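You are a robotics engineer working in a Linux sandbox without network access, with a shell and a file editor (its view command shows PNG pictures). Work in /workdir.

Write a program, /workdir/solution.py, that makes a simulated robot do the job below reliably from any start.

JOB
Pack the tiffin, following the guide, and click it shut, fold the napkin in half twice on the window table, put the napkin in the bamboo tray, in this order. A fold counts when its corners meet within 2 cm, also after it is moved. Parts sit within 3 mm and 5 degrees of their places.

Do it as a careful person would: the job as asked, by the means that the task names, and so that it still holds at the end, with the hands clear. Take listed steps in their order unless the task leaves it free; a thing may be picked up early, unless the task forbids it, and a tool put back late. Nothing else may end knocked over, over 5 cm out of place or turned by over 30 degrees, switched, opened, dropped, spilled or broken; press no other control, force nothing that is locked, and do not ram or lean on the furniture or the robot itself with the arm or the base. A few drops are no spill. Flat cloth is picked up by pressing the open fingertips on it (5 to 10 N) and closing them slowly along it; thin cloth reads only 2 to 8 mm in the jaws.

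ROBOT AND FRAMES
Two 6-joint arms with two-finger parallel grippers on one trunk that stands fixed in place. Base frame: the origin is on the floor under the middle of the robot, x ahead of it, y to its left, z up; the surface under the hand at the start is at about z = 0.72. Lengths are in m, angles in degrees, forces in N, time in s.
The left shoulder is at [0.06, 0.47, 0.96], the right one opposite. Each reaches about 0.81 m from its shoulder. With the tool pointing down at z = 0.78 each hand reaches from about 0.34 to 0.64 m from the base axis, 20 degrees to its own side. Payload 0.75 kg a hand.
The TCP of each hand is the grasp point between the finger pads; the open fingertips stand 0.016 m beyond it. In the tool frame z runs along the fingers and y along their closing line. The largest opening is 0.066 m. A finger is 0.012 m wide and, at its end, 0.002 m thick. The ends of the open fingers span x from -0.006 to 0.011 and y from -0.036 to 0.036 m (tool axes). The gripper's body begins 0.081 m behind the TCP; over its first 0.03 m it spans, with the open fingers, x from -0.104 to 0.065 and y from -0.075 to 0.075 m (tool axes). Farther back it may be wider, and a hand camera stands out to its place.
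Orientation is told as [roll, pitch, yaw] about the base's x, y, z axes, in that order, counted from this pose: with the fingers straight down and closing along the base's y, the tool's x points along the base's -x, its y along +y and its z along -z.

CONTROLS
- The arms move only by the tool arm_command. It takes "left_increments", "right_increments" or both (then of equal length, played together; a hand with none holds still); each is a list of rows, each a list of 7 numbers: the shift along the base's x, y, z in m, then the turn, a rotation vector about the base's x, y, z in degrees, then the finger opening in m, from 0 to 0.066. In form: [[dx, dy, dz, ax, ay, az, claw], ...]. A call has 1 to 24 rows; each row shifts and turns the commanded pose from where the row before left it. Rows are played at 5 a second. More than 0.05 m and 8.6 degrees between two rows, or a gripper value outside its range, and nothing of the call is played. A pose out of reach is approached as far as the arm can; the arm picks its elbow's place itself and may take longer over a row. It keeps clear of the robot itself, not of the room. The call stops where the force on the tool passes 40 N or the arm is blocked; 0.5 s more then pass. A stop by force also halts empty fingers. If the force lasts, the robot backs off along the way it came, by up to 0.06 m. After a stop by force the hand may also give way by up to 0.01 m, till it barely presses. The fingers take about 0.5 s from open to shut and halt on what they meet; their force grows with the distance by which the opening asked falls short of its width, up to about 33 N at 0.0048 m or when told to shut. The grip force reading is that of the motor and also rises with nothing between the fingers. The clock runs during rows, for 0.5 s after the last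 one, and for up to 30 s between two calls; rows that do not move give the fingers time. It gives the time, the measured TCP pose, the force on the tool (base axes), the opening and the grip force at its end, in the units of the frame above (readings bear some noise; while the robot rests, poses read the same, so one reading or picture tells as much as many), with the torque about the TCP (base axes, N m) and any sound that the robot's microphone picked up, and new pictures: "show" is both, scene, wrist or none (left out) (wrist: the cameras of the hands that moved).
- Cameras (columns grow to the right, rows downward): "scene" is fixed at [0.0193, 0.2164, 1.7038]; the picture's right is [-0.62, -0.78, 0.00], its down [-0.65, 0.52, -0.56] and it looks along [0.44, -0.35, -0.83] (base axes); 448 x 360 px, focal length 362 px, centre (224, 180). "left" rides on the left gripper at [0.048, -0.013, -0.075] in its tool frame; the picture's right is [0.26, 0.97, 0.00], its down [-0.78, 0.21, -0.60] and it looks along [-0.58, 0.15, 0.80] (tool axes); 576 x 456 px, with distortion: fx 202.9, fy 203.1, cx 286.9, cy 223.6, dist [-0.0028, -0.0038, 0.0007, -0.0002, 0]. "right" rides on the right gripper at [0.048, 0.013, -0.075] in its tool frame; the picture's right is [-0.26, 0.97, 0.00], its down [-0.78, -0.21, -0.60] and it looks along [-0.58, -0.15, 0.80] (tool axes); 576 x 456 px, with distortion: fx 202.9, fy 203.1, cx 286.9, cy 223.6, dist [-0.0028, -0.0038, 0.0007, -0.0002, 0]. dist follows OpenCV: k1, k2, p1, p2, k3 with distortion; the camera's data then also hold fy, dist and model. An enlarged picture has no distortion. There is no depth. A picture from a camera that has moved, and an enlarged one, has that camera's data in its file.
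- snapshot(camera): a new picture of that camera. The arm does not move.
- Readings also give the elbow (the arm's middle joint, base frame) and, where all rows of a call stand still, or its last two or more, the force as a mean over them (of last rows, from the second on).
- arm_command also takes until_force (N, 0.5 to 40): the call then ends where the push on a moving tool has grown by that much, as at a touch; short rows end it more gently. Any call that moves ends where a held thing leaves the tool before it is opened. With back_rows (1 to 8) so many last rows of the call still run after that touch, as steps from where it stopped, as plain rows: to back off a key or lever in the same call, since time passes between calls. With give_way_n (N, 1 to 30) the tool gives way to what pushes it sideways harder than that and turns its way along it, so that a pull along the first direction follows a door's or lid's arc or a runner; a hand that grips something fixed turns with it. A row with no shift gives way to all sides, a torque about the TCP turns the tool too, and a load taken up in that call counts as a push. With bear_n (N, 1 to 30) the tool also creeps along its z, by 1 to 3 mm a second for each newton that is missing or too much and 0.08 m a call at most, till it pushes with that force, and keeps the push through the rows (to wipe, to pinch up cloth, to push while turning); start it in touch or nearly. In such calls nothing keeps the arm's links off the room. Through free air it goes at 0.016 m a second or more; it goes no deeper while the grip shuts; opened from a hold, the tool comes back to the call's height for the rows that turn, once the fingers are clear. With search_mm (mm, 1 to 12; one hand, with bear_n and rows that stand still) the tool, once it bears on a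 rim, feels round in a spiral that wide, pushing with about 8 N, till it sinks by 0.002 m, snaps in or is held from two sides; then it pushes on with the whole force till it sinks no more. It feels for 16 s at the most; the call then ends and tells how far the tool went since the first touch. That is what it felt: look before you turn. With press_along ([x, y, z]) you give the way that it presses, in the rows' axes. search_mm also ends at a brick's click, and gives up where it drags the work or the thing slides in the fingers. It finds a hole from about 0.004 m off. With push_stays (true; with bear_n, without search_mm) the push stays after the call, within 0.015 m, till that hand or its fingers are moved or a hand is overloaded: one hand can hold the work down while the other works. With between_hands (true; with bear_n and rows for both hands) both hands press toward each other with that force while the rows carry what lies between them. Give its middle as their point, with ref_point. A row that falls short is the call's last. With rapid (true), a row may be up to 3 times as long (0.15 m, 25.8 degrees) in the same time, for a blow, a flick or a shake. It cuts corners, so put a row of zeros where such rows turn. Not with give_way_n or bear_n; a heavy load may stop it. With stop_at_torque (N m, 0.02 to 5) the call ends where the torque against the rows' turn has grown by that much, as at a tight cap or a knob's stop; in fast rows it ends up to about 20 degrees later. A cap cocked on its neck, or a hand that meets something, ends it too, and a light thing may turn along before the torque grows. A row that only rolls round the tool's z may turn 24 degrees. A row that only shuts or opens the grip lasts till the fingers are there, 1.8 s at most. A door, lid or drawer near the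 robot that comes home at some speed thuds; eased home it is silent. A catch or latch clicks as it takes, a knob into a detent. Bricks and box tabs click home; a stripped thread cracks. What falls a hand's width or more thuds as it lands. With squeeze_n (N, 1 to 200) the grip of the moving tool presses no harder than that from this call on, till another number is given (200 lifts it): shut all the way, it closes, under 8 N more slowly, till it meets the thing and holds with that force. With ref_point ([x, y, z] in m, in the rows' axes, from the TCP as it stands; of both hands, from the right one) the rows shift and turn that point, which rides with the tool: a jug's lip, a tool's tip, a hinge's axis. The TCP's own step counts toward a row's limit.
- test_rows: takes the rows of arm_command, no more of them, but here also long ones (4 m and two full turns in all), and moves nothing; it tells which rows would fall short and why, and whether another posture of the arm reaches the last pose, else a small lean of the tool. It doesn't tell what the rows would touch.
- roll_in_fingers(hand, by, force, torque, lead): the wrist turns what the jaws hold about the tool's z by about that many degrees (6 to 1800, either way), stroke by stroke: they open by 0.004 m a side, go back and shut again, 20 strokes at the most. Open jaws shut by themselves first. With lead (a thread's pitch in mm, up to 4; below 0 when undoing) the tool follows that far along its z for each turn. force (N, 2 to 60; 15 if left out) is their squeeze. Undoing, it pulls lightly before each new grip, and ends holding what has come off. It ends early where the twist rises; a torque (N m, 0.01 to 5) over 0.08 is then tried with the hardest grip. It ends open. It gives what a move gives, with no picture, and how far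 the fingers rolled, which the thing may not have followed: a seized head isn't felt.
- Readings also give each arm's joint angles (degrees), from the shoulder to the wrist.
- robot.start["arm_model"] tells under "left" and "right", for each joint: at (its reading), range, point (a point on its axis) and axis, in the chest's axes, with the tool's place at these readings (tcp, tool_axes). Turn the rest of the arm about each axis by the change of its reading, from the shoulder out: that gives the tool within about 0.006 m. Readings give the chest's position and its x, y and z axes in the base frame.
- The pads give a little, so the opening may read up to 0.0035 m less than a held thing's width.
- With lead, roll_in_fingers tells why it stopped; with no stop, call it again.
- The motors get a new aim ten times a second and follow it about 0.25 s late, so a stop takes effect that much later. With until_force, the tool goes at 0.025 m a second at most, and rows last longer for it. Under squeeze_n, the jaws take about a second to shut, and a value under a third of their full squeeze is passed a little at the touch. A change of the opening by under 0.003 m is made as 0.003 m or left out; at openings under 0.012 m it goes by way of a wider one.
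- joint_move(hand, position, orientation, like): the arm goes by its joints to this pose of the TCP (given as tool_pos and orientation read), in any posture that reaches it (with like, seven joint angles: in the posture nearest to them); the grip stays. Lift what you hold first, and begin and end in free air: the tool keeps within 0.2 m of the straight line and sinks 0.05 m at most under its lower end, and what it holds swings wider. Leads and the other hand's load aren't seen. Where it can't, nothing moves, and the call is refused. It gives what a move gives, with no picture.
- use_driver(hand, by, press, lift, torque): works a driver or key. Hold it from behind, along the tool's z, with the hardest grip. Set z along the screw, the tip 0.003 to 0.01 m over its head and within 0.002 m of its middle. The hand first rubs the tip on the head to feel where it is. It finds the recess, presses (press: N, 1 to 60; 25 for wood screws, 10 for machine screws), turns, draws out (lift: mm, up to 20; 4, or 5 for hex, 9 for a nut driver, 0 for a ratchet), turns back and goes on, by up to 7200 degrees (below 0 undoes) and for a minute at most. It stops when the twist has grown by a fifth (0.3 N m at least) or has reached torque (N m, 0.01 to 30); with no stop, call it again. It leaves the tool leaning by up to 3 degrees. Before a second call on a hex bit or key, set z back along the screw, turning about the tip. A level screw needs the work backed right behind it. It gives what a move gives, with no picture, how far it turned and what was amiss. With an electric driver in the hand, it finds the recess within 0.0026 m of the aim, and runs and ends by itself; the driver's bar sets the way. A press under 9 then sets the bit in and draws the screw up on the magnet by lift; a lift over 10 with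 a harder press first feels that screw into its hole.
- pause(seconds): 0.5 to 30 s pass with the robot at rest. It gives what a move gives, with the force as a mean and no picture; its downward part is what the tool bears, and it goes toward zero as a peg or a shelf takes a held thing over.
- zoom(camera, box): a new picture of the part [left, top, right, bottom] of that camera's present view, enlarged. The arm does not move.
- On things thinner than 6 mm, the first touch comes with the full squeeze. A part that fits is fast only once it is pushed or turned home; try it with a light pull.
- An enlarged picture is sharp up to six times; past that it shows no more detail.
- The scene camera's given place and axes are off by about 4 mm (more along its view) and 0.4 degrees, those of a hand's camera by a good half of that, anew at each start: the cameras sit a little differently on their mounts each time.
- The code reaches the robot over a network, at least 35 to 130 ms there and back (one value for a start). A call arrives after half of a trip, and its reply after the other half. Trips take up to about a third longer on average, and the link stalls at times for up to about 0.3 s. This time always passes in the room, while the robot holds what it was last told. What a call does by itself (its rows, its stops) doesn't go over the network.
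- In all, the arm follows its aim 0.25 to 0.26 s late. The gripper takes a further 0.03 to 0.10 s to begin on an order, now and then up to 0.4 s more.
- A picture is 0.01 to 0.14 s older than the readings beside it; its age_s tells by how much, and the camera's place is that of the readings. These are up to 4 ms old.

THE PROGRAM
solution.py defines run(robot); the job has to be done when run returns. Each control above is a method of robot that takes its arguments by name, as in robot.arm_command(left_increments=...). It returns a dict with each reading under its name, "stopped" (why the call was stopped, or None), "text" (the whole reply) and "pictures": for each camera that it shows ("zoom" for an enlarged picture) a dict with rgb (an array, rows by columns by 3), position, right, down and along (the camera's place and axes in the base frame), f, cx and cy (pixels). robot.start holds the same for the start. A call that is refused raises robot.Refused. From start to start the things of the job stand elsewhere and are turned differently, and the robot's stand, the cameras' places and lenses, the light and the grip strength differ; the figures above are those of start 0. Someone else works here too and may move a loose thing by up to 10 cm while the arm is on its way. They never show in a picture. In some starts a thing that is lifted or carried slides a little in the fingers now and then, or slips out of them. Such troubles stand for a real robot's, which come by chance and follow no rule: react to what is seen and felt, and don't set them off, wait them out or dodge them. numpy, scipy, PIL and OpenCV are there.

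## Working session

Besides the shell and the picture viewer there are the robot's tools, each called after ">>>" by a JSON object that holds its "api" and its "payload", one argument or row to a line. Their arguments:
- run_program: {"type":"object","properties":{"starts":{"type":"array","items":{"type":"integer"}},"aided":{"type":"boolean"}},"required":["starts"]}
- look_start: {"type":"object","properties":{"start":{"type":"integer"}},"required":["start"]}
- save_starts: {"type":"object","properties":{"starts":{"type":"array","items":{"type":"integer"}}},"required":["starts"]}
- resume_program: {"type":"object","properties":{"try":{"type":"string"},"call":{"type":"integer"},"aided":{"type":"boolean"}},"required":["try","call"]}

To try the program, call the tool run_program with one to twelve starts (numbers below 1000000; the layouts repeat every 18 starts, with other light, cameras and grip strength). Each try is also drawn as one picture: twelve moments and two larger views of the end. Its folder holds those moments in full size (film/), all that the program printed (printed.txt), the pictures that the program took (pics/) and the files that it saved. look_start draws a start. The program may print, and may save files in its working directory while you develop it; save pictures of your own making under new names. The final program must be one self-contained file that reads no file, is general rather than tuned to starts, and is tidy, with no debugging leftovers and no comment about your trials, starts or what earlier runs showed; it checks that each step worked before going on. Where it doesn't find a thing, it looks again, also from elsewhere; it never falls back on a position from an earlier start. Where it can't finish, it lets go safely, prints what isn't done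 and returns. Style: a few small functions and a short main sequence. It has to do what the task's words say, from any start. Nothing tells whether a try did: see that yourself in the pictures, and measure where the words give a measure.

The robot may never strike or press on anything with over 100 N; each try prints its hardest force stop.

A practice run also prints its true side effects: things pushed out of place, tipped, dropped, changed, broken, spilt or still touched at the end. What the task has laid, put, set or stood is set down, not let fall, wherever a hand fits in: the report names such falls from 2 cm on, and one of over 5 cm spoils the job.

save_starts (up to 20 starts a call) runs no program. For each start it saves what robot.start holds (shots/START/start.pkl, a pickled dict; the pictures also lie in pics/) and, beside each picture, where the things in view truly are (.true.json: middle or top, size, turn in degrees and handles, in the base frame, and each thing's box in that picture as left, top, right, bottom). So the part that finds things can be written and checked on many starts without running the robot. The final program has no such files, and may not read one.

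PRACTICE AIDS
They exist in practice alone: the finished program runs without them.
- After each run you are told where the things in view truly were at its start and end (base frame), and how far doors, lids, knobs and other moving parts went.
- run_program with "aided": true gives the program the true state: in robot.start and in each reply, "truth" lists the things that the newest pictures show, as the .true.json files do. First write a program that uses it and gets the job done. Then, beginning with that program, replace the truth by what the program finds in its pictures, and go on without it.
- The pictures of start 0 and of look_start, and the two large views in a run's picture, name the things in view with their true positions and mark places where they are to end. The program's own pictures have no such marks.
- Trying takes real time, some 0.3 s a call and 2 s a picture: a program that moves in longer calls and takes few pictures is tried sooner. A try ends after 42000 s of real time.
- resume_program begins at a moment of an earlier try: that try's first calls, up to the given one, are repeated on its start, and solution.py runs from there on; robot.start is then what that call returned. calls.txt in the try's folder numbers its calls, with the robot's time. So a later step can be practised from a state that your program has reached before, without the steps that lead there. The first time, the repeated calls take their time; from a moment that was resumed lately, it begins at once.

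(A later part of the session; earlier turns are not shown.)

```bash
cd /workdir && cat src/50_things.py && cat off.py | head -80
```

```text
# ---------------------------------------------------------------- things

def ring(radius, z=0.0, count=72):
    angles = np.linspace(0, 2 * np.pi, count, endpoint=False)
    return np.c_[radius * np.cos(angles), radius * np.sin(angles), np.full(count, z)]


TIN_RADIUS, RIM_LINE, LADDOO_RADIUS, TRAY_HALF = 0.056, 0.0546, 0.0185, 0.095
FLOOR, NESTING = 0.003, 0.006                  # a tin's floor over its foot; how deep it sits in the one below
ROTI = np.vstack([ring(0.0125, end, 36)[:, [2, 0, 1]] * [1, 1, 0.82] for end in (-0.033, 0.033)])
LADDOO = np.vstack([ring(LADDOO_RADIUS * np.cos(a), LADDOO_RADIUS * np.sin(a), 40) for a in np.linspace(-1.1, 1.5, 20)])
TRAY = ring(0.01, 0, 30) + np.sign(ring(0.01, 0, 30).round(9)) * (TRAY_HALF - 0.01)
WALL, SPOT = ring(TIN_RADIUS, -0.018), ring(0.005, 0, 6)

# body: points whose hull is the outline; height: of their origin over the foot; top: over the origin;
# core and radius: the plan, as half the sides of a rectangle and a margin round it;
# skin: points that show its colour; hue: red less green, and green less blue, as shares of the light.
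Shape = namedtuple("Shape", "count body height top core radius skin hue")
SHAPES = {
    "tray": Shape(1, TRAY, 0.020, 0, (0.085, 0.085), 0.01, ring(0.05, -0.016, 12), (0.06, 0.12)),
    "yellow tin": Shape(1, ring(TIN_RADIUS), 0.046, 0, (0, 0), TIN_RADIUS, WALL, (0.11, 0.18)),
    "red tin": Shape(1, ring(TIN_RADIUS), 0.046, 0, (0, 0), TIN_RADIUS, WALL, (0.34, 0)),
    "green tin": Shape(1, ring(TIN_RADIUS), 0.052, 0, (0, 0), TIN_RADIUS, WALL, (-0.21, 0.1)),
    "lid": Shape(1, ring(TIN_RADIUS), 0.009, 0.022, (0, 0), TIN_RADIUS, ring(0.035, 0.002, 12), (0.01, 0.01)),
    "roti": Shape(3, ROTI, 0.010, 0.010, (0.029, 0.008), 0.004, SPOT, (0.04, 0.085)),
    "laddoo": Shape(4, LADDOO, 0.0168, 0.014, (0, 0), LADDOO_RADIUS, SPOT, (0.12, 0.19)),
}
RESTING = np.array([0.02, 0.02, 0.0007, 0.002, 0.002, 0.5])      # how far a first guess may be off


class Thing:
    def __init__(self, kind, pos, yaw=0.0):
        self.kind, self.pos, self.rot = kind, np.array(pos, float), turn(yaw * UP)
        self.shape, self.body, self.support = SHAPES[kind], SHAPES[kind].body, 0.0
        self.small, self.tries = self.shape.count > 1, 0

    @property
    def yaw(self):
        return bearing(self.rot[:, 0])

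    def distance(self, points):
        """How far points lie outside it, or outside the column below it."""
        local = (points - self.pos) @ turn(self.yaw * UP)
        beside = np.linalg.norm(np.maximum(np.abs(local[..., :2]) - self.shape.core, 0), axis=-1) - self.shape.radius
        above = local[..., 2] - self.shape.top
        return np.where((beside > 0) & (above > 0), np.hypot(beside, above), np.maximum(beside, above))

    def points(self):
        return self.pos + self.body @ self.rot.T

    def outline(self, view, count=60):
        """Points spread evenly along its outline in a view: in its own axes, as pixels, their normals."""
        pixels = view.project(self.points())
        hull = cv2.convexHull(np.float32(pixels), returnPoints=False)[:, 0]
        hull = np.r_[hull, hull[0]]
        length = np.r_[0, np.cumsum(np.linalg.norm(np.diff(pixels[hull], axis=0), axis=1))]
        marks = (np.arange(count) + 0.5) / count * length[-1]
        own = np.transpose([np.interp(marks, length, axis) for axis in self.body[hull].T])
        pixels = view.project(self.pos + own @ self.rot.T)
        return own, pixels, normals(pixels, view.project(self.pos))

    def marks(self, view, reach):
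        """Its outline's points with a clear edge in reach; and how many are in sight at all."""
        own, pixels, outward = self.outline(view)
        seen = sample(view.free, pixels) > 0.5
        found, clear = find_edges(view.layers, pixels, outward, reach, 0.12)
        clear &= seen & (sample(view.free, found) > 0.5)
        return own[clear], found[clear], outward[clear], seen.sum()

    def fit(self, views, spread=RESTING, axes=np.eye(3), reach=0.006):
        """Move it onto the edges in these views; support tells what share of its outline they bear out."""
        pos, rot, x = self.pos, self.rot, np.zeros(6)

        def misses(x):
            self.pos, self.rot = pos + axes @ x[:3], turn(axes @ x[3:]) @ rot
            return np.concatenate([((view.project(self.pos + own @ self.rot.T) - found) * outward).sum(1)
                                   for view, (own, found, outward, _) in zip(views, marks)])

        def misfit(x):
            miss = misses(x)
            return np.r_[miss / np.sqrt(1 + (miss / softness) ** 2), 0.7 * x / spread]

        scales = [view.f / np.linalg.norm(view.pos - pos) for view in views]
        for share in (1, 0.6, 0.3, 0.15, 0.15):
            marks = [self.marks(view, max(2.5, share * reach * scale)) for view, scale in zip(views, scales)]
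            softness = max(0.8, share * reach * np.mean(scales) / 2)
            x = least_squares(misfit, x, x_scale=spread, max_nfev=8).x
        borne = np.abs(misses(x)) < max(1.0, 0.0008 * np.mean(scales))
        self.support = borne.sum() / max(25, sum(mark[3] for mark in marks))
        if self.small and borne.any():                               # one straight edge alone proves nothing
            self.support *= 1 - (unit(np.vstack([mark[0] for mark in marks])[borne] / self.body.max(0)).mean(0)[:2] ** 2).sum()
        return self

    def fit_rim(self, view):
        """Centre a tin on the bright line of its rim, if a view from above shows enough of that."""
        spokes, radii = ring(1, 0, 90), RIM_LINE + np.arange(-24, 25) * 0.00025
        pixels = view.project(self.pos + spokes[:, None] * radii[:, None])
        light = np.log(sample(view.light(), pixels) + 20)
        crest = light[:, 7:-7] - np.maximum(light[:, :-14], light[:, 14:])
        clear = (crest.max(1) > 0.03) & (sample(view.free, pixels).min(1) > 0.5)
        beyond = radii[7 + crest.argmax(1)] - RIM_LINE
        best = least_squares(lambda x: np.r_[((spokes + UP) @ x - beyond)[clear], x[2]] / 0.0004, np.zeros(3), loss="cauchy")
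        if (np.abs(best.fun) < 1.5).sum() > 30:
            self.pos = self.pos + at(best.x, 0)

    def stain(self, views):
        """How far its colour in these views is from that of its kind."""
        colours, skin = [], self.pos + self.shape.skin
        for view in views:
            pixels, seen = view.project(skin), True
            if self.shape.skin is WALL:
                seen = (unit(view.pos - skin) * unit(WALL * [1, 1, 0])).sum(1) > 0.3
            colours.append(sample(view.rgb, pixels)[seen & (sample(view.free, pixels) > 0.5)])
        colours = np.vstack(colours)
        hues = -np.diff(colours) / (colours.sum(1, keepdims=True) + 20)
        return np.linalg.norm(np.median(hues, 0) - self.shape.hue) if len(hues) > 4 else 0.08


def edge_field(views, plan, levels):
    """The edges that views show on a plan, as complex numbers: their strength, and twice their bearing."""
    total, weights = 0, 0.1
    for view in views:
        layers, seen = plan.lay(view, view.layers, levels)
        slope = (np.gradient(layers, axis=0) + 1j * np.gradient(layers, axis=1))
        steep = (view.pos[2] - levels) ** 2 / ((view.pos[2] - levels) ** 2 + ((plan.xy - view.pos[:2]) ** 2).sum(2))
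        weight = cv2.erode(seen, disc(2)) * steep ** 2
        total, weights = total + weight * (slope ** 2).sum(2) / ((np.abs(slope) ** 2).sum(2) + 0.04 ** 2), weights + weight
    return total / weights


def candidates(kind, views, plan, floor, most):
    """Things of a kind at the places and turns where the views' edges suit its plan best."""
    shape, scores = SHAPES[kind], []
    field = edge_field(views, plan, floor + shape.height)
    yaws = np.radians({"roti": np.arange(0, 180, 10), "tray": np.arange(-45, 45, 3)}.get(kind, [0]))
    for yaw in yaws:
        local = plan.stencil(np.hypot(*shape.core) + shape.radius + 0.004, yaw)
        along, across = (np.sign(axis) * np.maximum(np.abs(axis) - half, 0) for axis, half in zip(local, shape.core))
        band = np.abs(np.hypot(along, across) - shape.radius) < 0.0017
        twice = 2 * (np.arctan2(across, along) + yaw)
        scores.append(mean_under(field.real, band * np.cos(twice)) + mean_under(field.imag, band * np.sin(twice)))
    score, turns = np.max(scores, 0), np.argmax(scores, 0)
    peaks = np.argwhere((score == cv2.dilate(score, disc(5))) & (score > 0.15))
    peaks = sorted(map(tuple, peaks), key=lambda peak: -score[peak])[:most]
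    return [Thing(kind, at(plan.xy[peak], floor[peak] + shape.height), yaws[turns[peak]]) for peak in peaks]


class Bench:
    """The board and the things on and round it, as last seen; of the stack, only its top and what lies in that."""
    HOLLOW = ("tray", "red tin", "green tin")

    def __init__(self, arm, board):
        self.arm, self.board, self.things, self.hold = arm, board, [], None

    def all(self, kind):
        return [thing for thing in self.things if thing.kind == kind]

    def contents(self, tin):
        return [thing for thing in self.things if thing.small and not tin.small and gap(thing.pos, tin.pos) < 0.05]

    def floor(self, xy, small=False):
        """The height on which a thing would stand at these points; a small one may lie in the tray or a tin."""
        local = (xy - self.board[:2]) @ turn(self.board[2] * UP)[:2, :2]
        level = np.where((np.abs(local) < BOARD_HALF).all(-1), BOARD_Z, TABLE_Z)
        for thing in self.things:
            if small and thing.kind in self.HOLLOW:
                inside = thing.distance(np.concatenate([xy, 0 * xy[..., :1]], -1)) < -0.012
                level = np.maximum(level, inside * (thing.pos[2] - thing.shape.height + FLOOR))
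        return level

    def overlap(self, thing, other):
        if thing.small and other.kind in self.HOLLOW:
            return False
        return other.distance(at(thing.pos, 0)) < min(thing.shape.radius + thing.shape.core[1], TIN_RADIUS) - 0.008

    def search(self, kind, views, centre, half, others, level=None):
        """The things of a kind that these views show near a point, apart from the others; the surest first."""
        plan, shape, found, kept = Plan(centre[:2], half, 0.002), SHAPES[kind], [], []
        floor = self.floor(plan.xy, shape.count > 1) if level is None else np.full(plan.xy.shape[:2], level)
        for thing in candidates(kind, views, plan, floor, 6 + 6 * shape.count):
            if thing.stain(views) < 0.13:
                near = [view for view in views if gap(view.pos, thing.pos) < 1.7 * (view.pos[2] - thing.pos[2])]
                found.append((thing.fit(near or views).support - 3 * max(0, thing.stain(views) - 0.04), thing))
        DEBUG("search", kind, found)
        for merit, thing in sorted(found, key=lambda entry: -entry[0]):
            if merit > (0.45 if thing.small else 0.2) and not any(self.overlap(thing, other) for other in others + kept):
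                kept.append(thing)
        return kept

    def seek(self, thing, views, half):
        """The likeliest sighting of a thing near where it was, or None."""
        others = [other for other in self.things if gap(other.pos, thing.pos) > (0 if thing.small else 0.05)]
        foot = thing.pos[2] - thing.shape.height
        found = self.search(thing.kind, views, thing.pos, half, others, foot if foot > BOARD_Z + 0.02 and not thing.small else None)
        return found[0] if found else None

    def update(self, thing, sighting):
        for food in self.contents(thing):
            food.pos = food.pos + at(sighting.pos - thing.pos, 0)
        thing.pos, thing.rot, thing.support = sighting.pos, turn(sighting.yaw * UP), sighting.support

    def confirm(self, thing, view):
        """Find a thing again in a close view, where it was or near there; tell whether it is seen."""
        guesses = [thing.pos]
        if thing.small and thing.pos[2] < BOARD_Z + 0.03:
            levels = set(self.floor(thing.pos[:2] + ring(0.02, 0, 8)[:, :2], True))
            guesses = [view.ground(view.project(thing.pos), level + thing.shape.height) for level in levels]
        sightings = [Thing(thing.kind, pos, thing.yaw).fit([view], reach=reach) for pos in guesses for reach in (0.003, 0.008)]
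        if max(sighting.support for sighting in sightings) < 0.65:
            sightings += [other for other in [self.seek(thing, [view], 0.14)] if other and other.support > 0.7]
        best = max(sightings, key=lambda sighting: sighting.support)
        DEBUG("confirm", thing, best)
        wedged = thing.kind == "roti" and thing.pos[2] > BOARD_Z + 0.03 and best.stain([view]) < 0.045   # its sides hardly show
        seen = best.support > (0.12 if wedged else 0.35)
        if seen:
            self.update(thing, best)
        return seen
import pickle, numpy as np, cv2
exec(open('lib.py').read()); exec(open('t_common.py').read())
from mont import mont
class FakeRobot:
    def __init__(s,start): s.start=start
def load(f,start=0,sel=slice(0,70)):
    st=pickle.load(open(f,'rb')); s0=pickle.load(open(f'shots/{start%18}/start.pkl','rb')); s0['arm_model']=st['model']
    d=Dev(FakeRobot(s0),f); d.views=[]
    for e in st['log'][sel]:
        A=d.R if e['side']=='right' else d.L; A.q=e['q']; A.width=e['width']; v=View(e['pic'],A); v.tag=e['tag']; v.truth=e['truth']; d.views.append(v)
    return d
def draw(v,pts,col=(0,255,0),im=None,r=2):
    im=np.uint8(np.clip(v.rgb,0,255)).copy() if im is None else im
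    for p in v.project(np.array(pts,float).reshape(-1,3)):
        if abs(p).max()<2000: cv2.circle(im,tuple(np.int32(p*16)),r*16,col,1,cv2.LINE_AA,4)
    return im
def ortho(v,c,half,z=0.721,cell=0.0005,pts=()):
    P=Plan(c[:2],half,cell); im,seen=P.lay(v,v.rgb,z); im=np.uint8(np.clip(im,0,255)).copy()
    for p in pts:
        u=(np.array(p[:2])-P.xy[0,0])/cell; cv2.drawMarker(im,(int(round(u[1])),int(round(u[0]))),(0,255,0),cv2.MARKER_CROSS,9,1)
    return im[::-1,::-1].copy()
def showcloth(v,c,half=.16,pts=()):
    C=Cloth([v],c,half); im=ortho(v,c,half,z=.722,cell=.001)[::-1,::-1].copy()
    im[~C.mask]//=2
    for p in C.rim: u=np.int32(np.round((p-C.plan.xy[0,0])/.001)); im[u[0],u[1]]=(0,255,255)
    for p in pts:
        if p is not None: u=(p[:2]-C.plan.xy[0,0])/.001; cv2.circle(im,(int(round(u[1])),int(round(u[0]))),3,(0,0,255),-1)
    return im[::-1,::-1].copy()
```

```bash
cd /workdir && cat src/10_head.py src/20_arm.py src/30_view.py src/90_main.py; tail -15 runs/157_start38/printed.txt
```

```text
"""Pack the tiffin, fold the napkin twice and lay it in the bamboo tray."""
import re
from collections import namedtuple
from contextlib import suppress
from itertools import product

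import cv2
import numpy as np
from scipy.ndimage import map_coordinates
from scipy.optimize import least_squares
from scipy.spatial import cKDTree
from scipy.spatial.transform import Rotation

TABLE_Z, BOARD_Z, TRAY_FLOOR = 0.720, 0.729, 0.733
BOARD_HALF = np.array([0.165, 0.300])
OPEN = 0.066
TIP = np.array([0.004, 0.0, 0.016])            # the fingertips' middle, in tool axes
UP = np.array([0.0, 0.0, 1.0])
DOWN_POSE = np.diag([-1.0, 1.0, -1.0])


class Trouble(Exception):
    """A step that cannot be finished."""


class Mishap(Trouble):
    """Something went wrong, and the step may be tried again."""


# ---------------------------------------------------------------- geometry

def turn(vector):
    return Rotation.from_rotvec(vector).as_matrix()


def turn_between(a, b):
    """The rotation vector, in base axes, that takes orientation a to b."""
    return Rotation.from_matrix(b @ a.T).as_rotvec()


def heading(angle):
    return np.array([np.cos(angle), np.sin(angle), 0.0])


def bearing(vector):
    return np.arctan2(vector[1], vector[0])


def wrap(angle, period=2 * np.pi):
    return (angle + period / 2) % period - period / 2


def unit(v):
    return v / np.linalg.norm(v, axis=-1, keepdims=True)


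def limited(vector, most):
    return vector * most / max(most, np.linalg.norm(vector))


def at(point, z):
    return np.array([point[0], point[1], z])


def gap(a, b):
    """The distance between two points on the plan."""
    return float(np.hypot(a[0] - b[0], a[1] - b[1]))


def leaning(lean, toward):
    """The turn that swings a hand's fingertips by an angle toward a bearing."""
    return turn(lean * np.cross(heading(toward), UP))


def hand_pose(yaw, lean=0.0, toward=0.0):
    """Fingers down, turned by yaw, and then leant."""
    return leaning(lean, toward) @ turn(yaw * UP) @ DOWN_POSE


def tip_pose(tip, rot):
    """The pose of the TCP that puts the fingertips at tip."""
    return tip - rot @ TIP, rot

# ---------------------------------------------------------------- arms

class Arm:
    """One arm. Poses are true ones: the readings corrected by the calibrated joint offsets."""
    JOINTS = [0, 1, 3, 4, 5, 6]
    FRICTION = np.radians([0.27, 0.60, 0.42, 0.12, 0.18, 0.22])   # command lead that starts a joint

    def __init__(self, robot, side):
        self.robot, self.side = robot, side
        model, chest = robot.start["arm_model"][side], np.array(robot.start["chest position"])
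        self.zero = np.radians(model["at"])[self.JOINTS]
        self.limits = np.radians(model["range"])[self.JOINTS]
        self.points = np.array(model["point"])[self.JOINTS] + chest
        self.axes = unit(np.array(model["axis"])[self.JOINTS])
        self.tcp = np.array(model["tcp"]) + chest
        self.tool = Rotation.from_matrix(np.transpose(model["tool_axes"])).as_matrix()
        self.shoulder = self.points[1]
        self.offsets, self.mount, self.lead = np.zeros(6), np.zeros(6), np.zeros(6)
        self.opening = OPEN
        self.read(robot.start)

    def forward(self, q):
        """Tool position, orientation and Jacobian at joint angles q."""
        rot, shift, axes, points = np.eye(3), np.zeros(3), [], []
        for axis, point, step in zip(self.axes, self.points, turn(self.axes * (q - self.zero)[:, None])):
            axes.append(rot @ axis)
            points.append(rot @ point + shift)
            shift, rot = rot @ (point - step @ point) + shift, rot @ step
        pos = rot @ self.tcp + shift
        return pos, rot @ self.tool, np.hstack([np.cross(axes, pos - points), axes]).T

    def inverse(self, pos, rot, q):
        for _ in range(30):
            p, r, jac = self.forward(q)
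            error = np.r_[pos - p, turn_between(r, rot)]
            if np.abs(error).max() < 2e-5:
                return q
            step = np.linalg.solve(jac.T @ jac + 1e-5 * np.eye(6), jac.T @ error)
            q = q + step / max(1.0, np.abs(step).max() / 0.4)
        return None

    def read(self, reply):
        self.reply = reply
        rot = Rotation.from_euler("xyz", reply[f"{self.side}_orientation"], degrees=True).as_matrix()
        q = np.radians(reply[f"{self.side}_joint angles"])[self.JOINTS]
        pos, model_rot, jac = self.forward(q)
        error = np.r_[reply[f"{self.side}_tool_pos"] - pos, turn_between(model_rot, rot @ DOWN_POSE)]
        weight = np.array([1, 1, 1, 0.1, 0.1, 0.1])
        self.q = q + np.linalg.lstsq(np.vstack([jac * weight[:, None], 0.1 * np.eye(6)]),
                                     np.r_[error * weight, np.zeros(6)], rcond=None)[0]
        self.width, self.squeeze = reply[f"{self.side}_width"], reply[f"{self.side}_grip_force"]
        self.force = np.array(reply[f"{self.side}_ft_force"])

    @property
    def pos(self):
        return self.forward(self.q + self.offsets)[0]

    @property
    def rot(self):
        return self.forward(self.q + self.offsets)[1]

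    @property
    def tip(self):
        """The middle between the fingertips."""
        return self.pos + self.rot @ TIP

    def spare(self, q):
        """How far the joints are from the ends of their ranges."""
        return (np.ptp(self.limits, axis=1) / 2 - np.abs(q - self.offsets - self.limits.mean(1))).min()

    def trace(self, poses):
        """Joint readings along a list of poses, or None if the arm cannot follow them."""
        path = [self.q + self.offsets]
        for pos, rot in poses:
            path.append(self.inverse(pos, rot, path[-1]))
            if path[-1] is None or self.spare(path[-1]) < -0.15:
                return None
        return np.array(path[1:]) - self.offsets

    def line(self, pos, rot, step=0.03):
        """Poses on the straight way from here to a pose; the wrist rolls the way that its range allows."""
        p, r = self.pos, self.rot
        goal = self.posture(pos, rot)
        roll = 0.0 if goal is None else (goal - self.q - self.offsets)[5] * (self.axes[5] @ self.tool[:, 2])
        spin = turn_between(r @ turn(roll * UP), rot)
        angle = np.linalg.norm(spin + roll * r[:, 2]) if abs(roll) < 0.3 else np.linalg.norm(spin) + abs(roll)
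        count = int(max(np.linalg.norm(pos - p) / step, angle / np.radians(7))) + 1
        return [(p + (pos - p) * k, turn(spin * k) @ r @ turn(roll * k * UP)) for k in np.arange(1, count + 1) / count]

    def posture(self, pos, rot, margin=0.03):
        """The joint angles, elbow up and wrist bent, that reach a pose with this much to spare; or None."""
        q = np.array([0.0, 0.3, 1.5, 0.0, 1.2, 0.0])
        q[0] = self.axes[0, 2] * bearing(pos - 0.2 * rot[:, 2] - self.shoulder)
        _, near, jac = self.forward(q)
        q[5] = turn_between(near, rot) @ jac[3:, 5]
        q = self.inverse(pos, rot, q)
        if q is None:
            return None
        q[5] = wrap(q[5])
        return q if self.spare(q) > margin and q[4] > 0.15 else None

    def reaching(self, tip, rot, toward=None):
        """The pose with the fingertips at tip, leant from rot toward a bearing no more than the reach asks."""
        toward = bearing(tip - self.shoulder) if toward is None else toward
        for lean in np.arange(0, 1.0, 0.04):
            pose = tip_pose(tip, leaning(lean, toward) @ rot)
            q = self.posture(*pose, margin=0.1)
            if q is not None and q[2] > 0.7:
                return pose
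        return tip_pose(tip, rot)

    def rows(self, path):
        """Increments along a joint path, each joint led by its friction; and the last aim."""
        last, rows = self.q, []
        pos, rot, _ = self.forward(last + self.lead)
        for q in path:
            self.lead = np.clip(self.lead + 8 * (q - last), -self.FRICTION, self.FRICTION)
            p, r, _ = self.forward(q + self.lead)
            shift, spin = limited(p - pos, 0.049), limited(turn_between(rot, r), 0.148)
            rows.append([*shift, *np.degrees(spin), self.opening])
            last, pos, rot = q, pos + shift, turn(spin) @ rot
        return rows, last + self.lead

    def follow(self, poses, **options):
        return follow({self: poses}, **options)

    def move(self, pos, rot=None, step=0.03, within=None, **options):
        """Go straight to a pose; with `within`, correct until the TCP is that near."""
        rot = self.rot if rot is None else rot
        self.follow(self.line(pos, rot, step), **options)
        for _ in range(6 if within else 0):
            if np.linalg.norm(self.pos - pos) < within:
                break
            self.follow(self.line(pos, rot, step))
        return self.reply

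    def grip(self, opening, rows=1, **options):
        """Take the fingers to an opening in so many rows."""
        start, self.opening = min(self.width, OPEN), opening
        return play({self: [[0] * 6 + [w] for w in np.linspace(start, opening, rows + 1)[1:]]}, **options)


def play(rows, **options):
    """Play the rows of one arm, or of both at once; "short" tells after which row an arm fell short."""
    arms = list(rows)
    for first in range(0, len(rows[arms[0]]), 24):
        increments = {f"{arm.side}_increments": rows[arm][first:first + 24] for arm in arms}
        reply = arms[0].robot.arm_command(**increments, **options)
        short = re.search(r"out of reach.*?row (\d+)", reply["text"])
        reply["short"] = short and first + int(short[1])
        if reply["stopped"] or short:
            break
    for arm in arms:
        arm.read(reply)
    return reply


def follow(poses, **options):
    """Take one arm, or both in step, through closely spaced poses."""
    plans = {}
    for arm, way in poses.items():
        path = arm.trace(way)
        if path is None:
            raise Mishap(f"the {arm.side} arm cannot reach {np.round(way[-1][0], 3)}")
        plans[arm] = arm.rows(path)
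    reply = play({arm: rows for arm, (rows, _) in plans.items()}, **options)
    for arm, (_, aim) in plans.items():
        arm.lead = np.clip(aim - arm.q, -1.3 * arm.FRICTION, 1.3 * arm.FRICTION) * (not reply["stopped"] and not reply["short"])
    if reply["stopped"]:
        raise Mishap(reply["stopped"])
    if reply["short"] and len(poses) > 1 and any(np.linalg.norm(arm.pos - way[reply["short"] - 1][0]) > 0.015 for arm, way in poses.items()):
        raise Mishap("the hands cannot keep in step")
    if reply["short"] and reply["short"] < len(way):
        return follow({arm: way[reply["short"]:] for arm, way in poses.items()}, **options)
    return reply


def sweep(ways, step=0.02):
    """Take one arm, or both in step, through poses that may lie far apart."""
    last, poses = [(arm.pos, arm.rot) for arm in ways], {arm: [] for arm in ways}
    for goals in zip(*ways.values()):
        legs = [(pos, rot, goal[0] - pos, turn_between(rot, goal[1])) for (pos, rot), goal in zip(last, goals)]
        count = 1 + int(max(max(np.linalg.norm(shift) / step, np.linalg.norm(spin) / 0.11) for *_, shift, spin in legs))
        for arm, (pos, rot, shift, spin) in zip(ways, legs):
            poses[arm] += [(pos + shift * k, turn(spin * k) @ rot) for k in np.arange(1, count + 1) / count]
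        last = goals
    return follow(poses)


def settle(goals, within=0.002):
    """Bring one hand, or both, to rest at poses."""
    for _ in range(5):
        sweep({arm: [goal] for arm, goal in goals.items()})
        if all(np.linalg.norm(arm.pos - pos) < within for arm, (pos, _) in goals.items()):
            break

# ---------------------------------------------------------------- pictures

# One finger in tool axes, y counted outward from the jaw's face: its outline, and the
# three straight edges that the hand camera sees against the room.
FINGER_PARTS = ([(0.009, 0, 0.016), (-0.001, 0, 0.016), (0.009, 0.002, 0.016),
                 (-0.023, 0.004, -0.055), (0.019, 0.003, -0.036), (0.019, 0.021, -0.036)],
                [(0.026, 0.003, -0.041), (0.026, 0.028, -0.041), (-0.021, 0.004, -0.05), (0.026, 0.006, -0.06),
                 (0.026, 0.028, -0.06), (-0.018, 0.005, -0.078), (0.018, 0.028, -0.074)])
FINGER_EDGES = np.array([[(-0.0011, -0.0006, 0.0144), (-0.0209, 0.0045, -0.0447)],
                         [(0.0087, -0.0003, 0.0153), (-0.0005, -0.0007, 0.0144)],
                         [(0.0083, 0.0018, 0.0155), (0.0170, 0.0168, -0.0247)]])


def finger_points(points, side, width):
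    return (np.asarray(points) + [0, width / 2, 0]) * [1, side, 1]


class View:
    """A picture without distortion, and the true place of its camera."""

    def __init__(self, picture, arm=None):
        self.f, self.middle = picture["f"], np.array([picture["cx"], picture["cy"]]) - 0.5
        rgb = np.asarray(picture["rgb"], np.float32)
        if picture.get("dist") is not None:
            lens = [np.array([[self.f, 0, self.middle[0]], [0, fy, self.middle[1]], [0, 0, 1]])
                    for fy in (picture.get("fy", self.f), self.f)]
            rgb = cv2.undistort(rgb, lens[0], np.array(picture["dist"], float), None, lens[1])
        self.rgb = cv2.GaussianBlur(rgb, (0, 0), 0.7)
        self.pos = np.array(picture["position"], float)
        self.rot = Rotation.from_matrix(np.transpose([picture[k] for k in ("right", "down", "along")])).as_matrix()
        self.free = np.zeros(rgb.shape[:2], np.float32)
        self.free[3:-3, 3:-3] = 1
        self.layers = np.dstack([self.tints(), 0.5 * self.warmth(), 0.25 * np.log(self.light() + 20)])
        self.arm = arm
        if arm:
            self.q, self.width = arm.q, arm.width
            pos, rot, _ = arm.forward(self.q)
            self.seat = (self.pos - pos) @ rot, rot.T @ self.rot
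            self.place(arm.offsets, arm.mount)
            for side in (-1, 1):
                for part in FINGER_PARTS:
                    self.hide(self.from_tool(finger_points(part, side, self.width)), self.f / 50)

    def place(self, offsets, mount):
        self.tcp, self.tool, _ = self.arm.forward(self.q + offsets)
        self.pos = self.tcp + self.tool @ (self.seat[0] + mount[:3])
        self.rot = self.tool @ turn(mount[3:]) @ self.seat[1]

    def from_tool(self, points):
        return self.tcp + points @ self.tool.T

    def project(self, points):
        local = (points - self.pos) @ self.rot
        return self.f * local[..., :2] / np.maximum(local[..., 2:], 1e-3) + self.middle

    def ground(self, pixels, z):
        """Where the rays of these pixels meet the level z."""
        flat = (np.asarray(pixels) - self.middle) / self.f
        rays = np.concatenate([flat, np.ones_like(flat[..., :1])], -1) @ self.rot.T
        return self.pos + rays * (z - self.pos[2]) / np.minimum(rays[..., 2:], -1e-3)

    def hide(self, points, margin=0):
        """Mark what lies behind the hull of these points as not seen."""
        hull = cv2.convexHull(np.int32(np.clip(self.project(points), -3000, 3000)))
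        cv2.fillConvexPoly(self.free, hull, 0)
        cv2.polylines(self.free, [hull], True, 0, 1 + int(2 * margin))

    def light(self):
        return self.rgb.mean(2)

    def warmth(self):
        """From about -0.3 (the board) over 0 (steel) and 0.4 (wood) to 0.7 (a laddoo)."""
        return (self.rgb[..., 0] - self.rgb[..., 2]) / (self.rgb[..., 0] + self.rgb[..., 2] + 10)

    def tints(self):
        """Red against blue and green against both, in units of the light around."""
        red, green, blue = np.moveaxis(self.rgb, 2, 0)
        around = cv2.blur(self.light(), (31, 31)) + 30
        return np.dstack([(red - blue) / around, (2 * green - red - blue) / around])


def look(arm):
    """A new view from a hand's camera."""
    return View(arm.robot.snapshot(camera=arm.side)["pictures"][arm.side], arm)


def overview(robot, centre, half):
    """An enlarged view from the scene camera of what lies this near to a point."""
    scene = View(robot.start["pictures"]["scene"])
    pixels = scene.project(centre + half * np.array([heading(a) for a in np.arange(8) * np.pi / 4]))
    size = scene.rgb.shape[1::-1]
    box = [*np.clip(pixels.min(0), 0, size), *np.clip(pixels.max(0), 0, size)]
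    return View(robot.zoom(camera="scene", box=[float(side) for side in box])["pictures"]["zoom"])


def sample(image, pixels):
    """An image's values at pixels of any shape; zero outside it."""
    if image.ndim == 3:
        return np.stack([sample(image[..., k], pixels) for k in range(image.shape[2])], -1)
    return map_coordinates(image, [pixels[..., 1], pixels[..., 0]], order=1)


def normals(pixels, inside):
    """Unit normals of a convex outline in a picture, pointing away from a pixel inside."""
    along = np.gradient(pixels, axis=0)
    across = unit(along[:, ::-1] * [1, -1] + 1e-9)
    return across * np.sign(((pixels - inside) * across).sum(1, keepdims=True))


def find_edges(image, pixels, outward, reach, least):
    """The steepest step within reach of each pixel along its normal, and whether it is clear.

    A grey image has to rise outward. In a view's layers any change counts, but growing light less.
    """
    steps = np.arange(-reach - 1.5, reach + 1.6, 0.5)
    profile = sample(image, pixels[:, None] + outward[:, None] * steps[:, None])
    rise = profile[:, 4:] - profile[:, :-4]
    if rise.ndim == 3:
        rise[..., -1] = np.minimum(rise[..., -1], 0.4 * rise[..., -1])
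        rise = np.linalg.norm(rise, axis=2)
    best, rows = rise[:, 1:-1].argmax(1) + 1, np.arange(len(pixels))
    before, peak, after = rise[rows, best - 1], rise[rows, best], rise[rows, best + 1]
    shift = steps[best + 2] + 0.25 * (after - before) / np.maximum(2 * peak - before - after, 1e-6)
    clear = (peak > least) & (peak >= np.maximum(before, after))
    return pixels + outward * np.where(clear, shift, 0)[:, None], clear


def finger_marks(view, reach):
    """Points on the fingers' edges in tool axes, the pixels that show them, and their normals."""
    points, found, across, light = [], [], [], view.light()
    for side in (-1, 1):
        inside = view.project(view.from_tool(finger_points((0.002, 0.003, -0.005), side, view.width)))
        for (a, b), count in zip(FINGER_EDGES, (10, 4, 10)):
            edge = finger_points(a + (b - a) * np.linspace(0.2, 0.8, count)[:, None], side, view.width)
            pixels = view.project(view.from_tool(edge))
            outward = normals(pixels, inside)
            pixels, clear = find_edges(np.sqrt(light), pixels, outward, reach, 1.0)
            points.append(edge[clear]), found.append(pixels[clear]), across.append(outward[clear])
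    return np.vstack(points), np.vstack(found), np.vstack(across)



# ---------------------------------------------------------------- the job

def run(robot):
    left, right = Arm(robot, "left"), Arm(robot, "right")
    undone = ["pack the tiffin", "fold the napkin twice", "put the napkin in the tray"]
    try:
        park(left)
        bench, views = take_stock(right)
        pack_tiffin(bench)
        undone.pop(0)
        calibrate_both(left, bench, views)
        near = bench.board[0] - TABLE_EDGE
        box = fold_napkin(left, right, near)
        undone.pop(0)
        fetch_napkin(left, right, box, near)
        stow_napkin(bench)
    except (Trouble, robot.Refused) as trouble:
        print(f"Not done: {'; '.join(undone)} ({trouble})")
    for arm in (left, right):
        retire(arm)
re [3,0] re [-178,-130] re [1,0] re [-176,-132] re [1,-1] snap 23 ro ro ro TROUBLE the roti is not to be found
```

```bash
cd /workdir && cat > an37.py <<'E'
from off import *
import sys
d=load('runs/157_start38/state.pkl',38,slice(44,62))
ims=[]
for i,v in enumerate(d.views):
    ro=[d.thing(o) for o in v.truth if 'roti' in o['name']]; red=[d.thing(o) for o in v.truth if 'red' in o['name']]
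    print(44+i,v.tag,v.tcp.round(3),round(v.width,3),[(t.pos.round(3).tolist(),round(np.degrees(t.yaw))) for t in ro],[t.pos.round(3) for t in red])
    if len(ro)==3 and red and v.width>.06 and gap(v.tcp,red[0].pos)<.04:
        t=min(ro,key=lambda t:gap(t.pos,red[0].pos))
        goal=red[0].pos+(0.010+FLOOR-0.046)*UP
        for reach in (.003,.008):
            f=Thing('roti',goal,t.yaw).fit([v],reach=reach); print('    ',reach,round(f.support,2),round(f.stain([v]),3),((f.pos-t.pos)*1e3).round(1))
        ims.append(ortho(v,t.pos,.07,z=t.pos[2],cell=.0004)[...,::-1])
cv2.imwrite('v/a.png',np.hstack(ims[:4]))
E
python3 an37.py; cat t_common.py t_tif.py t70.py | head -150
```

```text
44  [ 0.364 -0.435  0.777] 0.04 [([0.581, -0.394, 0.783], 178), ([0.36, -0.437, 0.739], 43), ([0.464, -0.429, 0.739], 14)] [array([ 0.581, -0.416,  0.815])]
45  [ 0.587 -0.415  0.887] 0.019 [([0.581, -0.394, 0.783], 178), ([0.581, -0.417, 0.87], -2), ([0.464, -0.429, 0.739], 14)] [array([ 0.581, -0.416,  0.815])]
46  [ 0.592 -0.416  0.887] 0.066 [([0.582, -0.395, 0.783], 177), ([0.58, -0.442, 0.783], -2), ([0.464, -0.429, 0.739], 14)] [array([ 0.582, -0.417,  0.815])]
     0.003 0.12 0.055 [ -0.5 -21.   -1. ]
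     0.008 0.25 0.055 [ -1.4 -22.2  -1.2]
47  [ 0.468 -0.43   0.829] 0.039 [([0.582, -0.395, 0.783], 177), ([0.58, -0.442, 0.783], -2), ([0.464, -0.429, 0.739], 14)] [array([ 0.582, -0.417,  0.815])]
48  [ 0.47  -0.43   0.776] 0.039 [([0.582, -0.395, 0.783], 177), ([0.58, -0.442, 0.783], -2), ([0.464, -0.429, 0.739], 14)] [array([ 0.582, -0.417,  0.815])]
49  [ 0.583 -0.416  0.886] 0.019 [([0.582, -0.395, 0.783], 177), ([0.58, -0.442, 0.783], -2), ([0.581, -0.417, 0.871], -2)] [array([ 0.582, -0.417,  0.815])]
50  [ 0.591 -0.416  0.89 ] 0.066 [([0.582, -0.394, 0.783], 178), ([0.58, -0.442, 0.783], -2), ([0.581, -0.417, 0.783], -2)] [array([ 0.582, -0.417,  0.815])]
     0.003 0.25 0.02 [ 1.4  1.  -0.7]
     0.008 0.19 0.016 [ 2.1  0.5 -0.9]
51  [ 0.591 -0.414  0.932] 0.066 [([0.582, -0.394, 0.783], 178), ([0.58, -0.442, 0.783], -2), ([0.581, -0.417, 0.783], -2)] [array([ 0.582, -0.417,  0.815])]
     0.003 0.2 0.022 [ 1.6  0.2 -0.8]
     0.008 0.22 0.021 [ 1.6 -0.2 -0.9]
52  [ 0.585 -0.408  0.933] 0.066 [([0.582, -0.394, 0.783], 178), ([0.58, -0.442, 0.783], -2), ([0.581, -0.417, 0.783], -2)] [array([ 0.582, -0.417,  0.815])]
     0.003 0.18 0.053 [-0.1 -2.9 -0.8]
     0.008 0.18 0.053 [-0.2 -2.9 -0.8]
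53  [ 0.504 -0.271  0.987] 0.066 [([0.582, -0.394, 0.783], 178), ([0.58, -0.442, 0.783], -2), ([0.581, -0.417, 0.783], -2)] [array([ 0.582, -0.417,  0.815])]
54  [ 0.502 -0.559  0.972] 0.04 [([0.582, -0.394, 0.783], 178), ([0.58, -0.442, 0.783], -2), ([0.581, -0.417, 0.783], -2)] [array([ 0.582, -0.417,  0.815])]
55  [ 0.45  -0.557  0.922] 0.066 [([0.582, -0.394, 0.783], 178), ([0.58, -0.442, 0.783], -2), ([0.581, -0.417, 0.783], -2)] [array([ 0.582, -0.417,  0.815])]
56  [ 0.449 -0.458  0.928] 0.042 [([0.582, -0.394, 0.783], 178), ([0.58, -0.442, 0.783], -2), ([0.581, -0.417, 0.783], -2)] [array([ 0.582, -0.417,  0.815])]
57  [ 0.431 -0.388  0.928] 0.066 [([0.582, -0.394, 0.783], 178), ([0.58, -0.442, 0.783], -2), ([0.581, -0.417, 0.783], -2)] [array([ 0.582, -0.417,  0.815])]
58  [ 0.505 -0.238  0.918] 0.042 [([0.582, -0.394, 0.783], 178), ([0.58, -0.442, 0.783], -2), ([0.581, -0.417, 0.783], -2)] [array([ 0.582, -0.417,  0.815])]

import pickle, os
np.set_printoptions(suppress=True,precision=3,linewidth=200)
NAME={'laddoo sweet':'laddoo','roti roll':'roti','red tiffin tin':'red tin','green tiffin tin':'green tin','yellow rice tin':'yellow tin','tiffin lid':'lid','bamboo tray':'tray'}
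D=np.radians
class Dev:
    def __init__(s,robot,state=None):
        s.robot=robot; s.T=[]; s.log=[]; s.last=''
        if hasattr(robot,'arm_command'):
            inner=robot.arm_command
            def logged(**o):
                r=inner(**o); odd=[l for l in r['text'].split('\n') if l.strip() and not l.startswith(('left_','right_','chest','t:','heard: snap','left joints allow','right joints allow','stops so far'))]
                if odd and odd[0][:25]!=s.last and 'joint 2 at its end' not in odd[0]: print('  !! t=%.1f'%r['t'],[l[:110] for l in odd])
                s.last=odd[0][:25] if odd else s.last
                return r
            robot.arm_command=logged
        if state:
            st=pickle.load(open(state,'rb')); now=robot.start; robot.start=dict(now,arm_model=st['model']); s.T=st['T']; s.board=st['board']
        s.R,s.L=Arm(robot,'right'),Arm(robot,'left'); s.note(robot.start)
        if state: s.R.offsets,s.R.mount=st['R']; s.L.offsets,s.L.mount=st['L']; s.R.opening=st.get('opening',OPEN)
    def note(s,r):
        new=r.get('truth',[]); s.T=[o for o in s.T if o['name'] not in [n['name'] for n in new]]+new
    def look(s,arm=None,tag=''):
        arm=arm or s.R; r=s.robot.snapshot(camera=arm.side); s.note(r); s.log.append(dict(tag=tag,side=arm.side,q=arm.q.copy(),width=arm.width,pic=r['pictures'][arm.side],truth=r.get('truth'))); return View(r['pictures'][arm.side],arm)
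    def scene(s,P=None,half=0.1):
        if P is None: r=s.robot.snapshot(camera='scene')
        else:
            s.sv=v=View(s.robot.snapshot(camera='scene')['pictures']['scene']) if not hasattr(s,'sv') else s.sv; u=v.project(np.array(P)); h=half*v.f/np.linalg.norm(v.pos-P)
            r=s.robot.zoom(camera='scene',box=[max(0,u[0]-h*1.25),max(0,u[1]-h),min(448,u[0]+h*1.25),min(360,u[1]+h)])
        s.note(r); return r
    def true(s,name): return [o for o in s.T if name in (NAME.get(o['name']),o['name']) and o['name']!='tray']
    def show(s,name): print('   truth',name,[(o['centre'],o.get('yaw'),o.get('tilt')) for o in s.true(name)])
    def thing(s,o):
        tb=s.true('blue board')[0]; k=NAME[o['name']]
        p=on_board(s.board,(at(o['centre'],0)-at(tb['centre'],0))@turn(D(tb['yaw']+90)*UP)); p[2]=o['foot_top_z'][0]+SHAPES[k].height
        return Thing(k,p,D(o['yaw']+90))
    def calib(s):
        R=s.R; b=find_board([View(s.robot.start['pictures']['scene'])]); V=[]
        for dx,dy,z,yaw,lean,w in [(0.02,0.17,0.98,0,-15,.066),(0.02,-0.12,0.98,0,-15,.04),(-0.03,-0.12,0.92,-70,0,.066),(-0.03,-0.02,0.92,-100,0,.04),(-0.05,0.05,0.92,80,0,.066),(0.02,0.2,0.9,20,0,.04)]:
            R.opening=w; R.move(at(b[:2]+[dx,dy],z),hand_pose(D(yaw),D(lean),D(yaw))); V.append(s.look(tag='survey'))
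        s.board=calibrate(V,b); s.V=V
    def st(s,tag='',arm=None):
        A=arm or s.R; r=A.reply; print(tag,'pos',(A.pos*1e3).round(1),'tilt',np.degrees(A.rot[:2,2]).round(1),'F',A.force,'w',A.width,'gf',r[A.side+'_grip_force'],r['stopped'],[l for l in r['text'].split('\n') if not l.startswith(('left','right','chest','t:'))])
    def save(s):
        pickle.dump(dict(model=s.robot.start['arm_model'],T=s.T,board=s.board if hasattr(s,'board') else None,R=(s.R.offsets,s.R.mount),L=(s.L.offsets,s.L.mount),log=s.log,opening=s.R.opening),open('state.pkl','wb'))
def corners(d):
    return np.array(d.true('napkin')[0]['own_corners'])
def nap(d,tag=''):
    if not d.true('napkin'): return
    o=d.true('napkin')[0]; print('   nap',tag,(np.array(o['own_corners'])*1e3).round().astype(int).tolist(),o['top_z'],o['lies_open'])
def calibL(d):
    L,R=d.L,d.R; V=list(d.V)
    for x,y,z,yaw in [(0.36,0.0,0.9,-90),(0.36,0.04,0.92,40)]:
        R.move(*R.reaching(np.array([x,y,z]),hand_pose(D(yaw)))); V.append(d.look(R,tag='right'))
    R.move(np.array([.3,-.42,.95]),hand_pose(0))
    for x,y,z,yaw,lean,w in [(0.36,0.02,0.96,-90,0,.066),(0.45,0.06,0.9,-120,0,.04),(0.33,-0.06,0.92,-50,15,.066),(0.33,0.08,0.95,0,0,.04),(0.38,0.12,0.86,70,0,.066)]:
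        L.opening=w; L.move(np.array([x,y,z]),hand_pose(D(yaw),D(lean),D(yaw))); V.append(d.look(L,tag='left'))
    d.board=calibrate(V,d.board)
def mine(d,p):
    tb=d.true('blue board')[0]; p=np.array(p,float)
    return on_board(d.board,(p-at(tb['centre'],0))@turn(D(tb['yaw']+90)*UP))

def P(x,y,z): return np.array([x,y,z],float)
X,Y=P(1,0,0),P(0,1,0)
def shot(d,tag,pic=True):
    if pic: d.scene(P(.38,-.05,.75),.25)
    nap(d,tag); print('     L',(d.L.tip*1e3).round(),d.L.width,'R',(d.R.tip*1e3).round(),d.R.width,d.L.reply['stopped'] or d.R.reply['stopped'] or '')
def hook(d):
    def look(arm):
        v=d.look(arm); nap(d); return v
    globals()['look']=look
DRY=bool(os.environ.get('DRY'))
mm=lambda v,k=0:(np.array(v)*1e3).round(k).astype(float if k else int).tolist()
def nearest(d,t): return min(d.true(t.kind),key=lambda o:np.linalg.norm(d.thing(o).pos-t.pos))
def report(d,kinds=('red tin','roti','green tin','laddoo','lid')):
    y=np.array(d.true('yellow tin')[0]['centre']); Rm=turn(D(d.true('blue board')[0]['yaw']+90)*UP); out=[]
    for k in kinds:
        for o in d.true(k):
            e=(np.array(o['centre'])-y)@Rm
            if np.hypot(*e[:2])<.05: out.append('%s%s'%(k[:2],mm(e[:2] if k in('roti','laddoo') else e))+('y%d'%np.degrees(wrap(D(o['yaw']+90)-d.board[2],np.pi)) if k=='roti' else '')+('t%d'%o['tilt'] if o['tilt'] else ''))
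    return ('Y%s '%mm(y[:2])+' '.join(out)).replace(', ',',')
def tif_hooks(d,verbose=False):
    R=d.R; p=lambda *a:print(*[str(k).replace(', ',',') for k in a],end=' ')
    def dbg(tag,*a):
        if DRY: return
        if tag=='gripped': p(a[0].thing.kind,'y%d l%d'%(np.degrees(bearing(-R.rot[:,0])),np.degrees(np.arccos(-R.rot[2,2]))),'t=%.0f'%R.reply['t'])
        if tag=='held': h=a[0]; p('held',mm(h.pos-TIP),'%.1f'%a[1].support,'t%d'%nearest(d,a[1])['tilt'])
        if tag=='confirm' and (a[1].support<.55 or gap(a[0].pos,a[1].pos)>.006): p('<%s %.2f moved %d>'%(a[0].kind,a[1].support,1e3*gap(a[0].pos,a[1].pos)))
        if tag=='down': p('dn',mm(R.pos-a[1]))
        if tag=='over':
            d.look(); o=nearest(d,Thing(a[0].thing.kind,a[1])); e=(np.array(o['centre'])-d.true('yellow tin')[0]['centre'])@turn(D(d.true('blue board')[0]['yaw']+90)*UP); p(mm(e[:2]))
        if verbose and tag in('down','open') and a[0].thing.kind=='laddoo': d.look(); o=nearest(d,Thing('laddoo',R.tip)); e=(np.array(o['centre'])-d.true('yellow tin')[0]['centre'])@turn(D(d.true('blue board')[0]['yaw']+90)*UP); p(mm(e),'t%d'%o['tilt'])
        if tag=='press' and 'heard' in R.reply['text']: p('snap',a[0])
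        if tag=='inspect':
            t=a[0]; print('seen',*[mm(((k.pos-t[0].pos)@turn(d.board[2]*UP))[:2]) for k in t[1:]],report(d,[t[-1].kind]))
    globals().update(DEBUG=dbg,nap=lambda *a:None); hook(d)
def stock(d):
    if DRY:
        tb=d.true('blue board')[0]; d.board=np.r_[tb['centre'][:2],D(tb['yaw']+90)]; Thing.fit=lambda s,*a,**k:s; Hold.firm=lambda s:True; Bench.confirm=lambda *a:True; globals()['still_there']=lambda *a:True
        B=Bench(d.R,d.board); B.things=[d.thing(o) for o in d.T if o['name'] in NAME]; inner=press_home; globals()['press_home']=lambda *a:inner(*a) or True
        for t in B.things: t.pos[2]=max(t.pos[2],TABLE_Z+t.shape.height)
        inner2=take
        def tk(B,t,p,r,w): print('[%s %d w%d y%d l%d]'%(t.kind[:2],1e3*room(B,t,(p,r),w),w*1e3,np.degrees(bearing(-r[:,0])),np.degrees(np.arccos(min(1,-r[2,2])))),end=' '); return inner2(B,t,p,r,w)
        globals()['take']=tk
        if os.environ.get('MOVE'): B.all('yellow tin')[0].pos[:2]+=eval(os.environ['MOVE'])
        return B
    B,d.V=take_stock(d.R); d.board=B.board
    for e in d.log: e['tag']='survey'
    print('stock err',mm(max(gap(t.pos,d.thing(nearest(d,t)).pos) for t in B.things))); return B
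def run(robot):
    d=Dev(robot); L,R=d.L,d.R; tif_hooks(d); inner=DEBUG
    def quiet(tag,*a):
        if tag=='confirm' and (a[1].support<.22 or gap(a[0].pos,a[1].pos)>.008) or tag=='press': inner(tag,*a)
        if tag=='gripped': print(a[0].thing.kind[:2],end=' ')
        if tag=='over' and not a[0].thing.small: inner(tag,*a)
    globals().update(DEBUG=quiet,RETRIES=1)
    try:
        park(L); bench,views=take_stock(R); d.board=bench.board
        pack_tiffin(bench); calibrate_both(L,bench,views); d.board=bench.board; near=bench.board[0]-TABLE_EDGE
        print('\nTIFFIN t=%.0f'%L.reply['t'],report(d)); d.log=[]; hooks(d)
        fetch_napkin(L,R,fold_napkin(L,R,near),near); stow_napkin(bench)
    except Trouble as e: print('TROUBLE',e)
    finally: d.save()
    for A in (L,R): retire(A)
```

View /workdir/v/a.png

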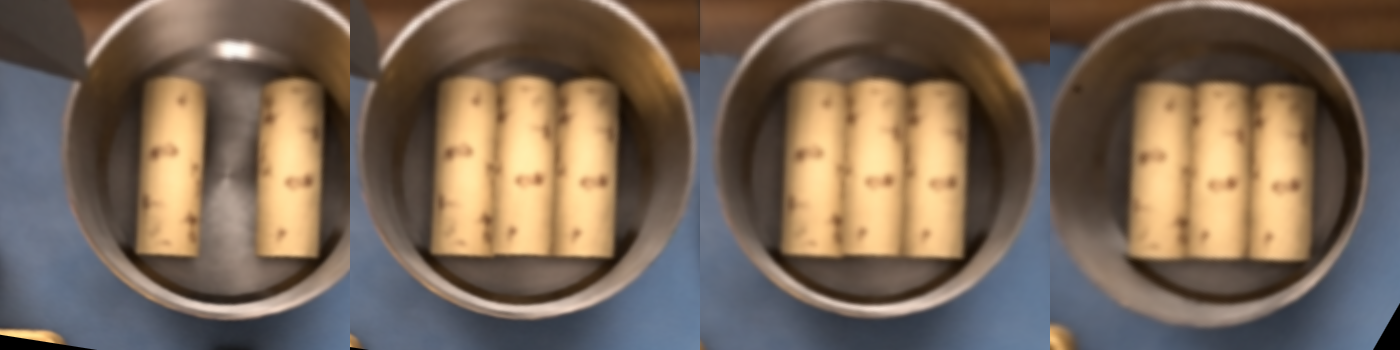

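```bash
cd /workdir && python3 - <<'E'
import re
s=open('src/50_things.py').read()
s=s.replace('''WALL, SPOT = ring(TIN_RADIUS, -0.018), ring(0.005, 0, 6)
''','''WALL, SPOT, STRIPE = ring(TIN_RADIUS, -0.018), ring(0.005, 0, 6), ring(0.004, 0, 18) * [6, 1, 1]
''')
s=s.replace('(0.029, 0.008), 0.004, SPOT,','(0.029, 0.008), 0.004, STRIPE,')
s=s.replace('''colours, skin = [], self.pos + self.shape.skin
''','''colours, skin = [], self.pos + self.shape.skin @ self.rot.T
''')
s=s.replace('''unit(WALL * [1, 1, 0])).sum(1)''','''unit((skin - self.pos) * [1, 1, 0])).sum(1)''')
open('src/50_things.py','w').write(s)
s=open('src/60_tiffin.py').read()
s=s.replace('''SPIRAL = [*ring(0.0028, 0.003, 10), *ring(0.0045, 0.0025, 16), *ring(0.0028, 0.001, 10), 0]
NUDGE = [*ring(0.0015, 0.003, 8), 0]''','''NUDGE = [*ring(0.0015, 0.002, 8), 0]
SPIRAL = [*NUDGE[:-1], *ring(0.003, 0, 10), 0]''')
open('src/60_tiffin.py','w').write(s)
E
./build.sh; ls -la runs/15[3-6]_*/state.pkl | awk '{print $5,$9}' | head -50; cat > an38.py <<'E'
from off import *
import sys,gc
for run in sys.argv[1:]:
  d=load(run+'/state.pkl',int(run.split('start')[1]),slice(0,45))
  out=[]
  for i,v in enumerate(d.views):
    ro=[d.thing(o) for o in v.truth if 'roti' in o['name'] and .77<o['centre'][2]<.81]; red=[d.thing(o) for o in v.truth if 'red' in o['name']]
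    if len(ro)>=2 and red and v.width>.06 and gap(v.tcp,red[0].pos)<.03 and v.tcp[2]<.9:
        goal=red[0].pos+(0.010+FLOOR-0.046)*UP
        f=max([Thing('roti',goal,ro[0].yaw).fit([v],reach=reach) for reach in (.003,.008)],key=lambda t:t.support)
        li=lambda t:np.median(sample(v.light(),v.project(t.pos+t.shape.skin@t.rot.T)))
        o=max(ro,key=lambda t:gap(t.pos,goal))
        out.append('n%d s%.2f st%.3f l%.2f'%(len(ro),f.support,f.stain([v]),li(f)/li(o)))
  print(run,' | '.join(out)); del d; gc.collect()
E
python3 an38.py runs/156_start* runs/155_start* 2>&1 | tail -30
```

```text
28447586 runs/153_start1/state.pkl
28449966 runs/153_start10/state.pkl
31611025 runs/153_start15/state.pkl
28448933 runs/153_start17/state.pkl
22134133 runs/153_start2/state.pkl
96505423 runs/153_start4/state.pkl
32392777 runs/153_start6/state.pkl
74360437 runs/153_start9/state.pkl
93343400 runs/156_start0/state.pkl
71195091 runs/156_start13/state.pkl
61703007 runs/156_start4/state.pkl
75151765 runs/156_start9/state.pkl
runs/156_start0 n2 s0.36 st0.084 l1.15 | n3 s0.19 st0.002 l1.05
runs/156_start13 n2 s0.22 st0.076 l1.05 | n3 s0.20 st0.008 l1.04
runs/156_start4 n2 s0.13 st0.065 l0.77 | n3 s0.23 st0.017 l1.06
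runs/156_start9 n2 s0.13 st0.082 l0.62 | n3 s0.27 st0.021 l1.06
Traceback (most recent call last):
  File "/workdir/an38.py", line 4, in <module>
    d=load(run+'/state.pkl',int(run.split('start')[1]),slice(0,45))
  File "/workdir/off.py", line 7, in load
    st=pickle.load(open(f,'rb')); s0=pickle.load(open(f'shots/{start%18}/start.pkl','rb')); s0['arm_model']=st['model']
                   ~~~~^^^^^^^^
FileNotFoundError: [Errno 2] No such file or directory: 'runs/155_start4/state.pkl'
```

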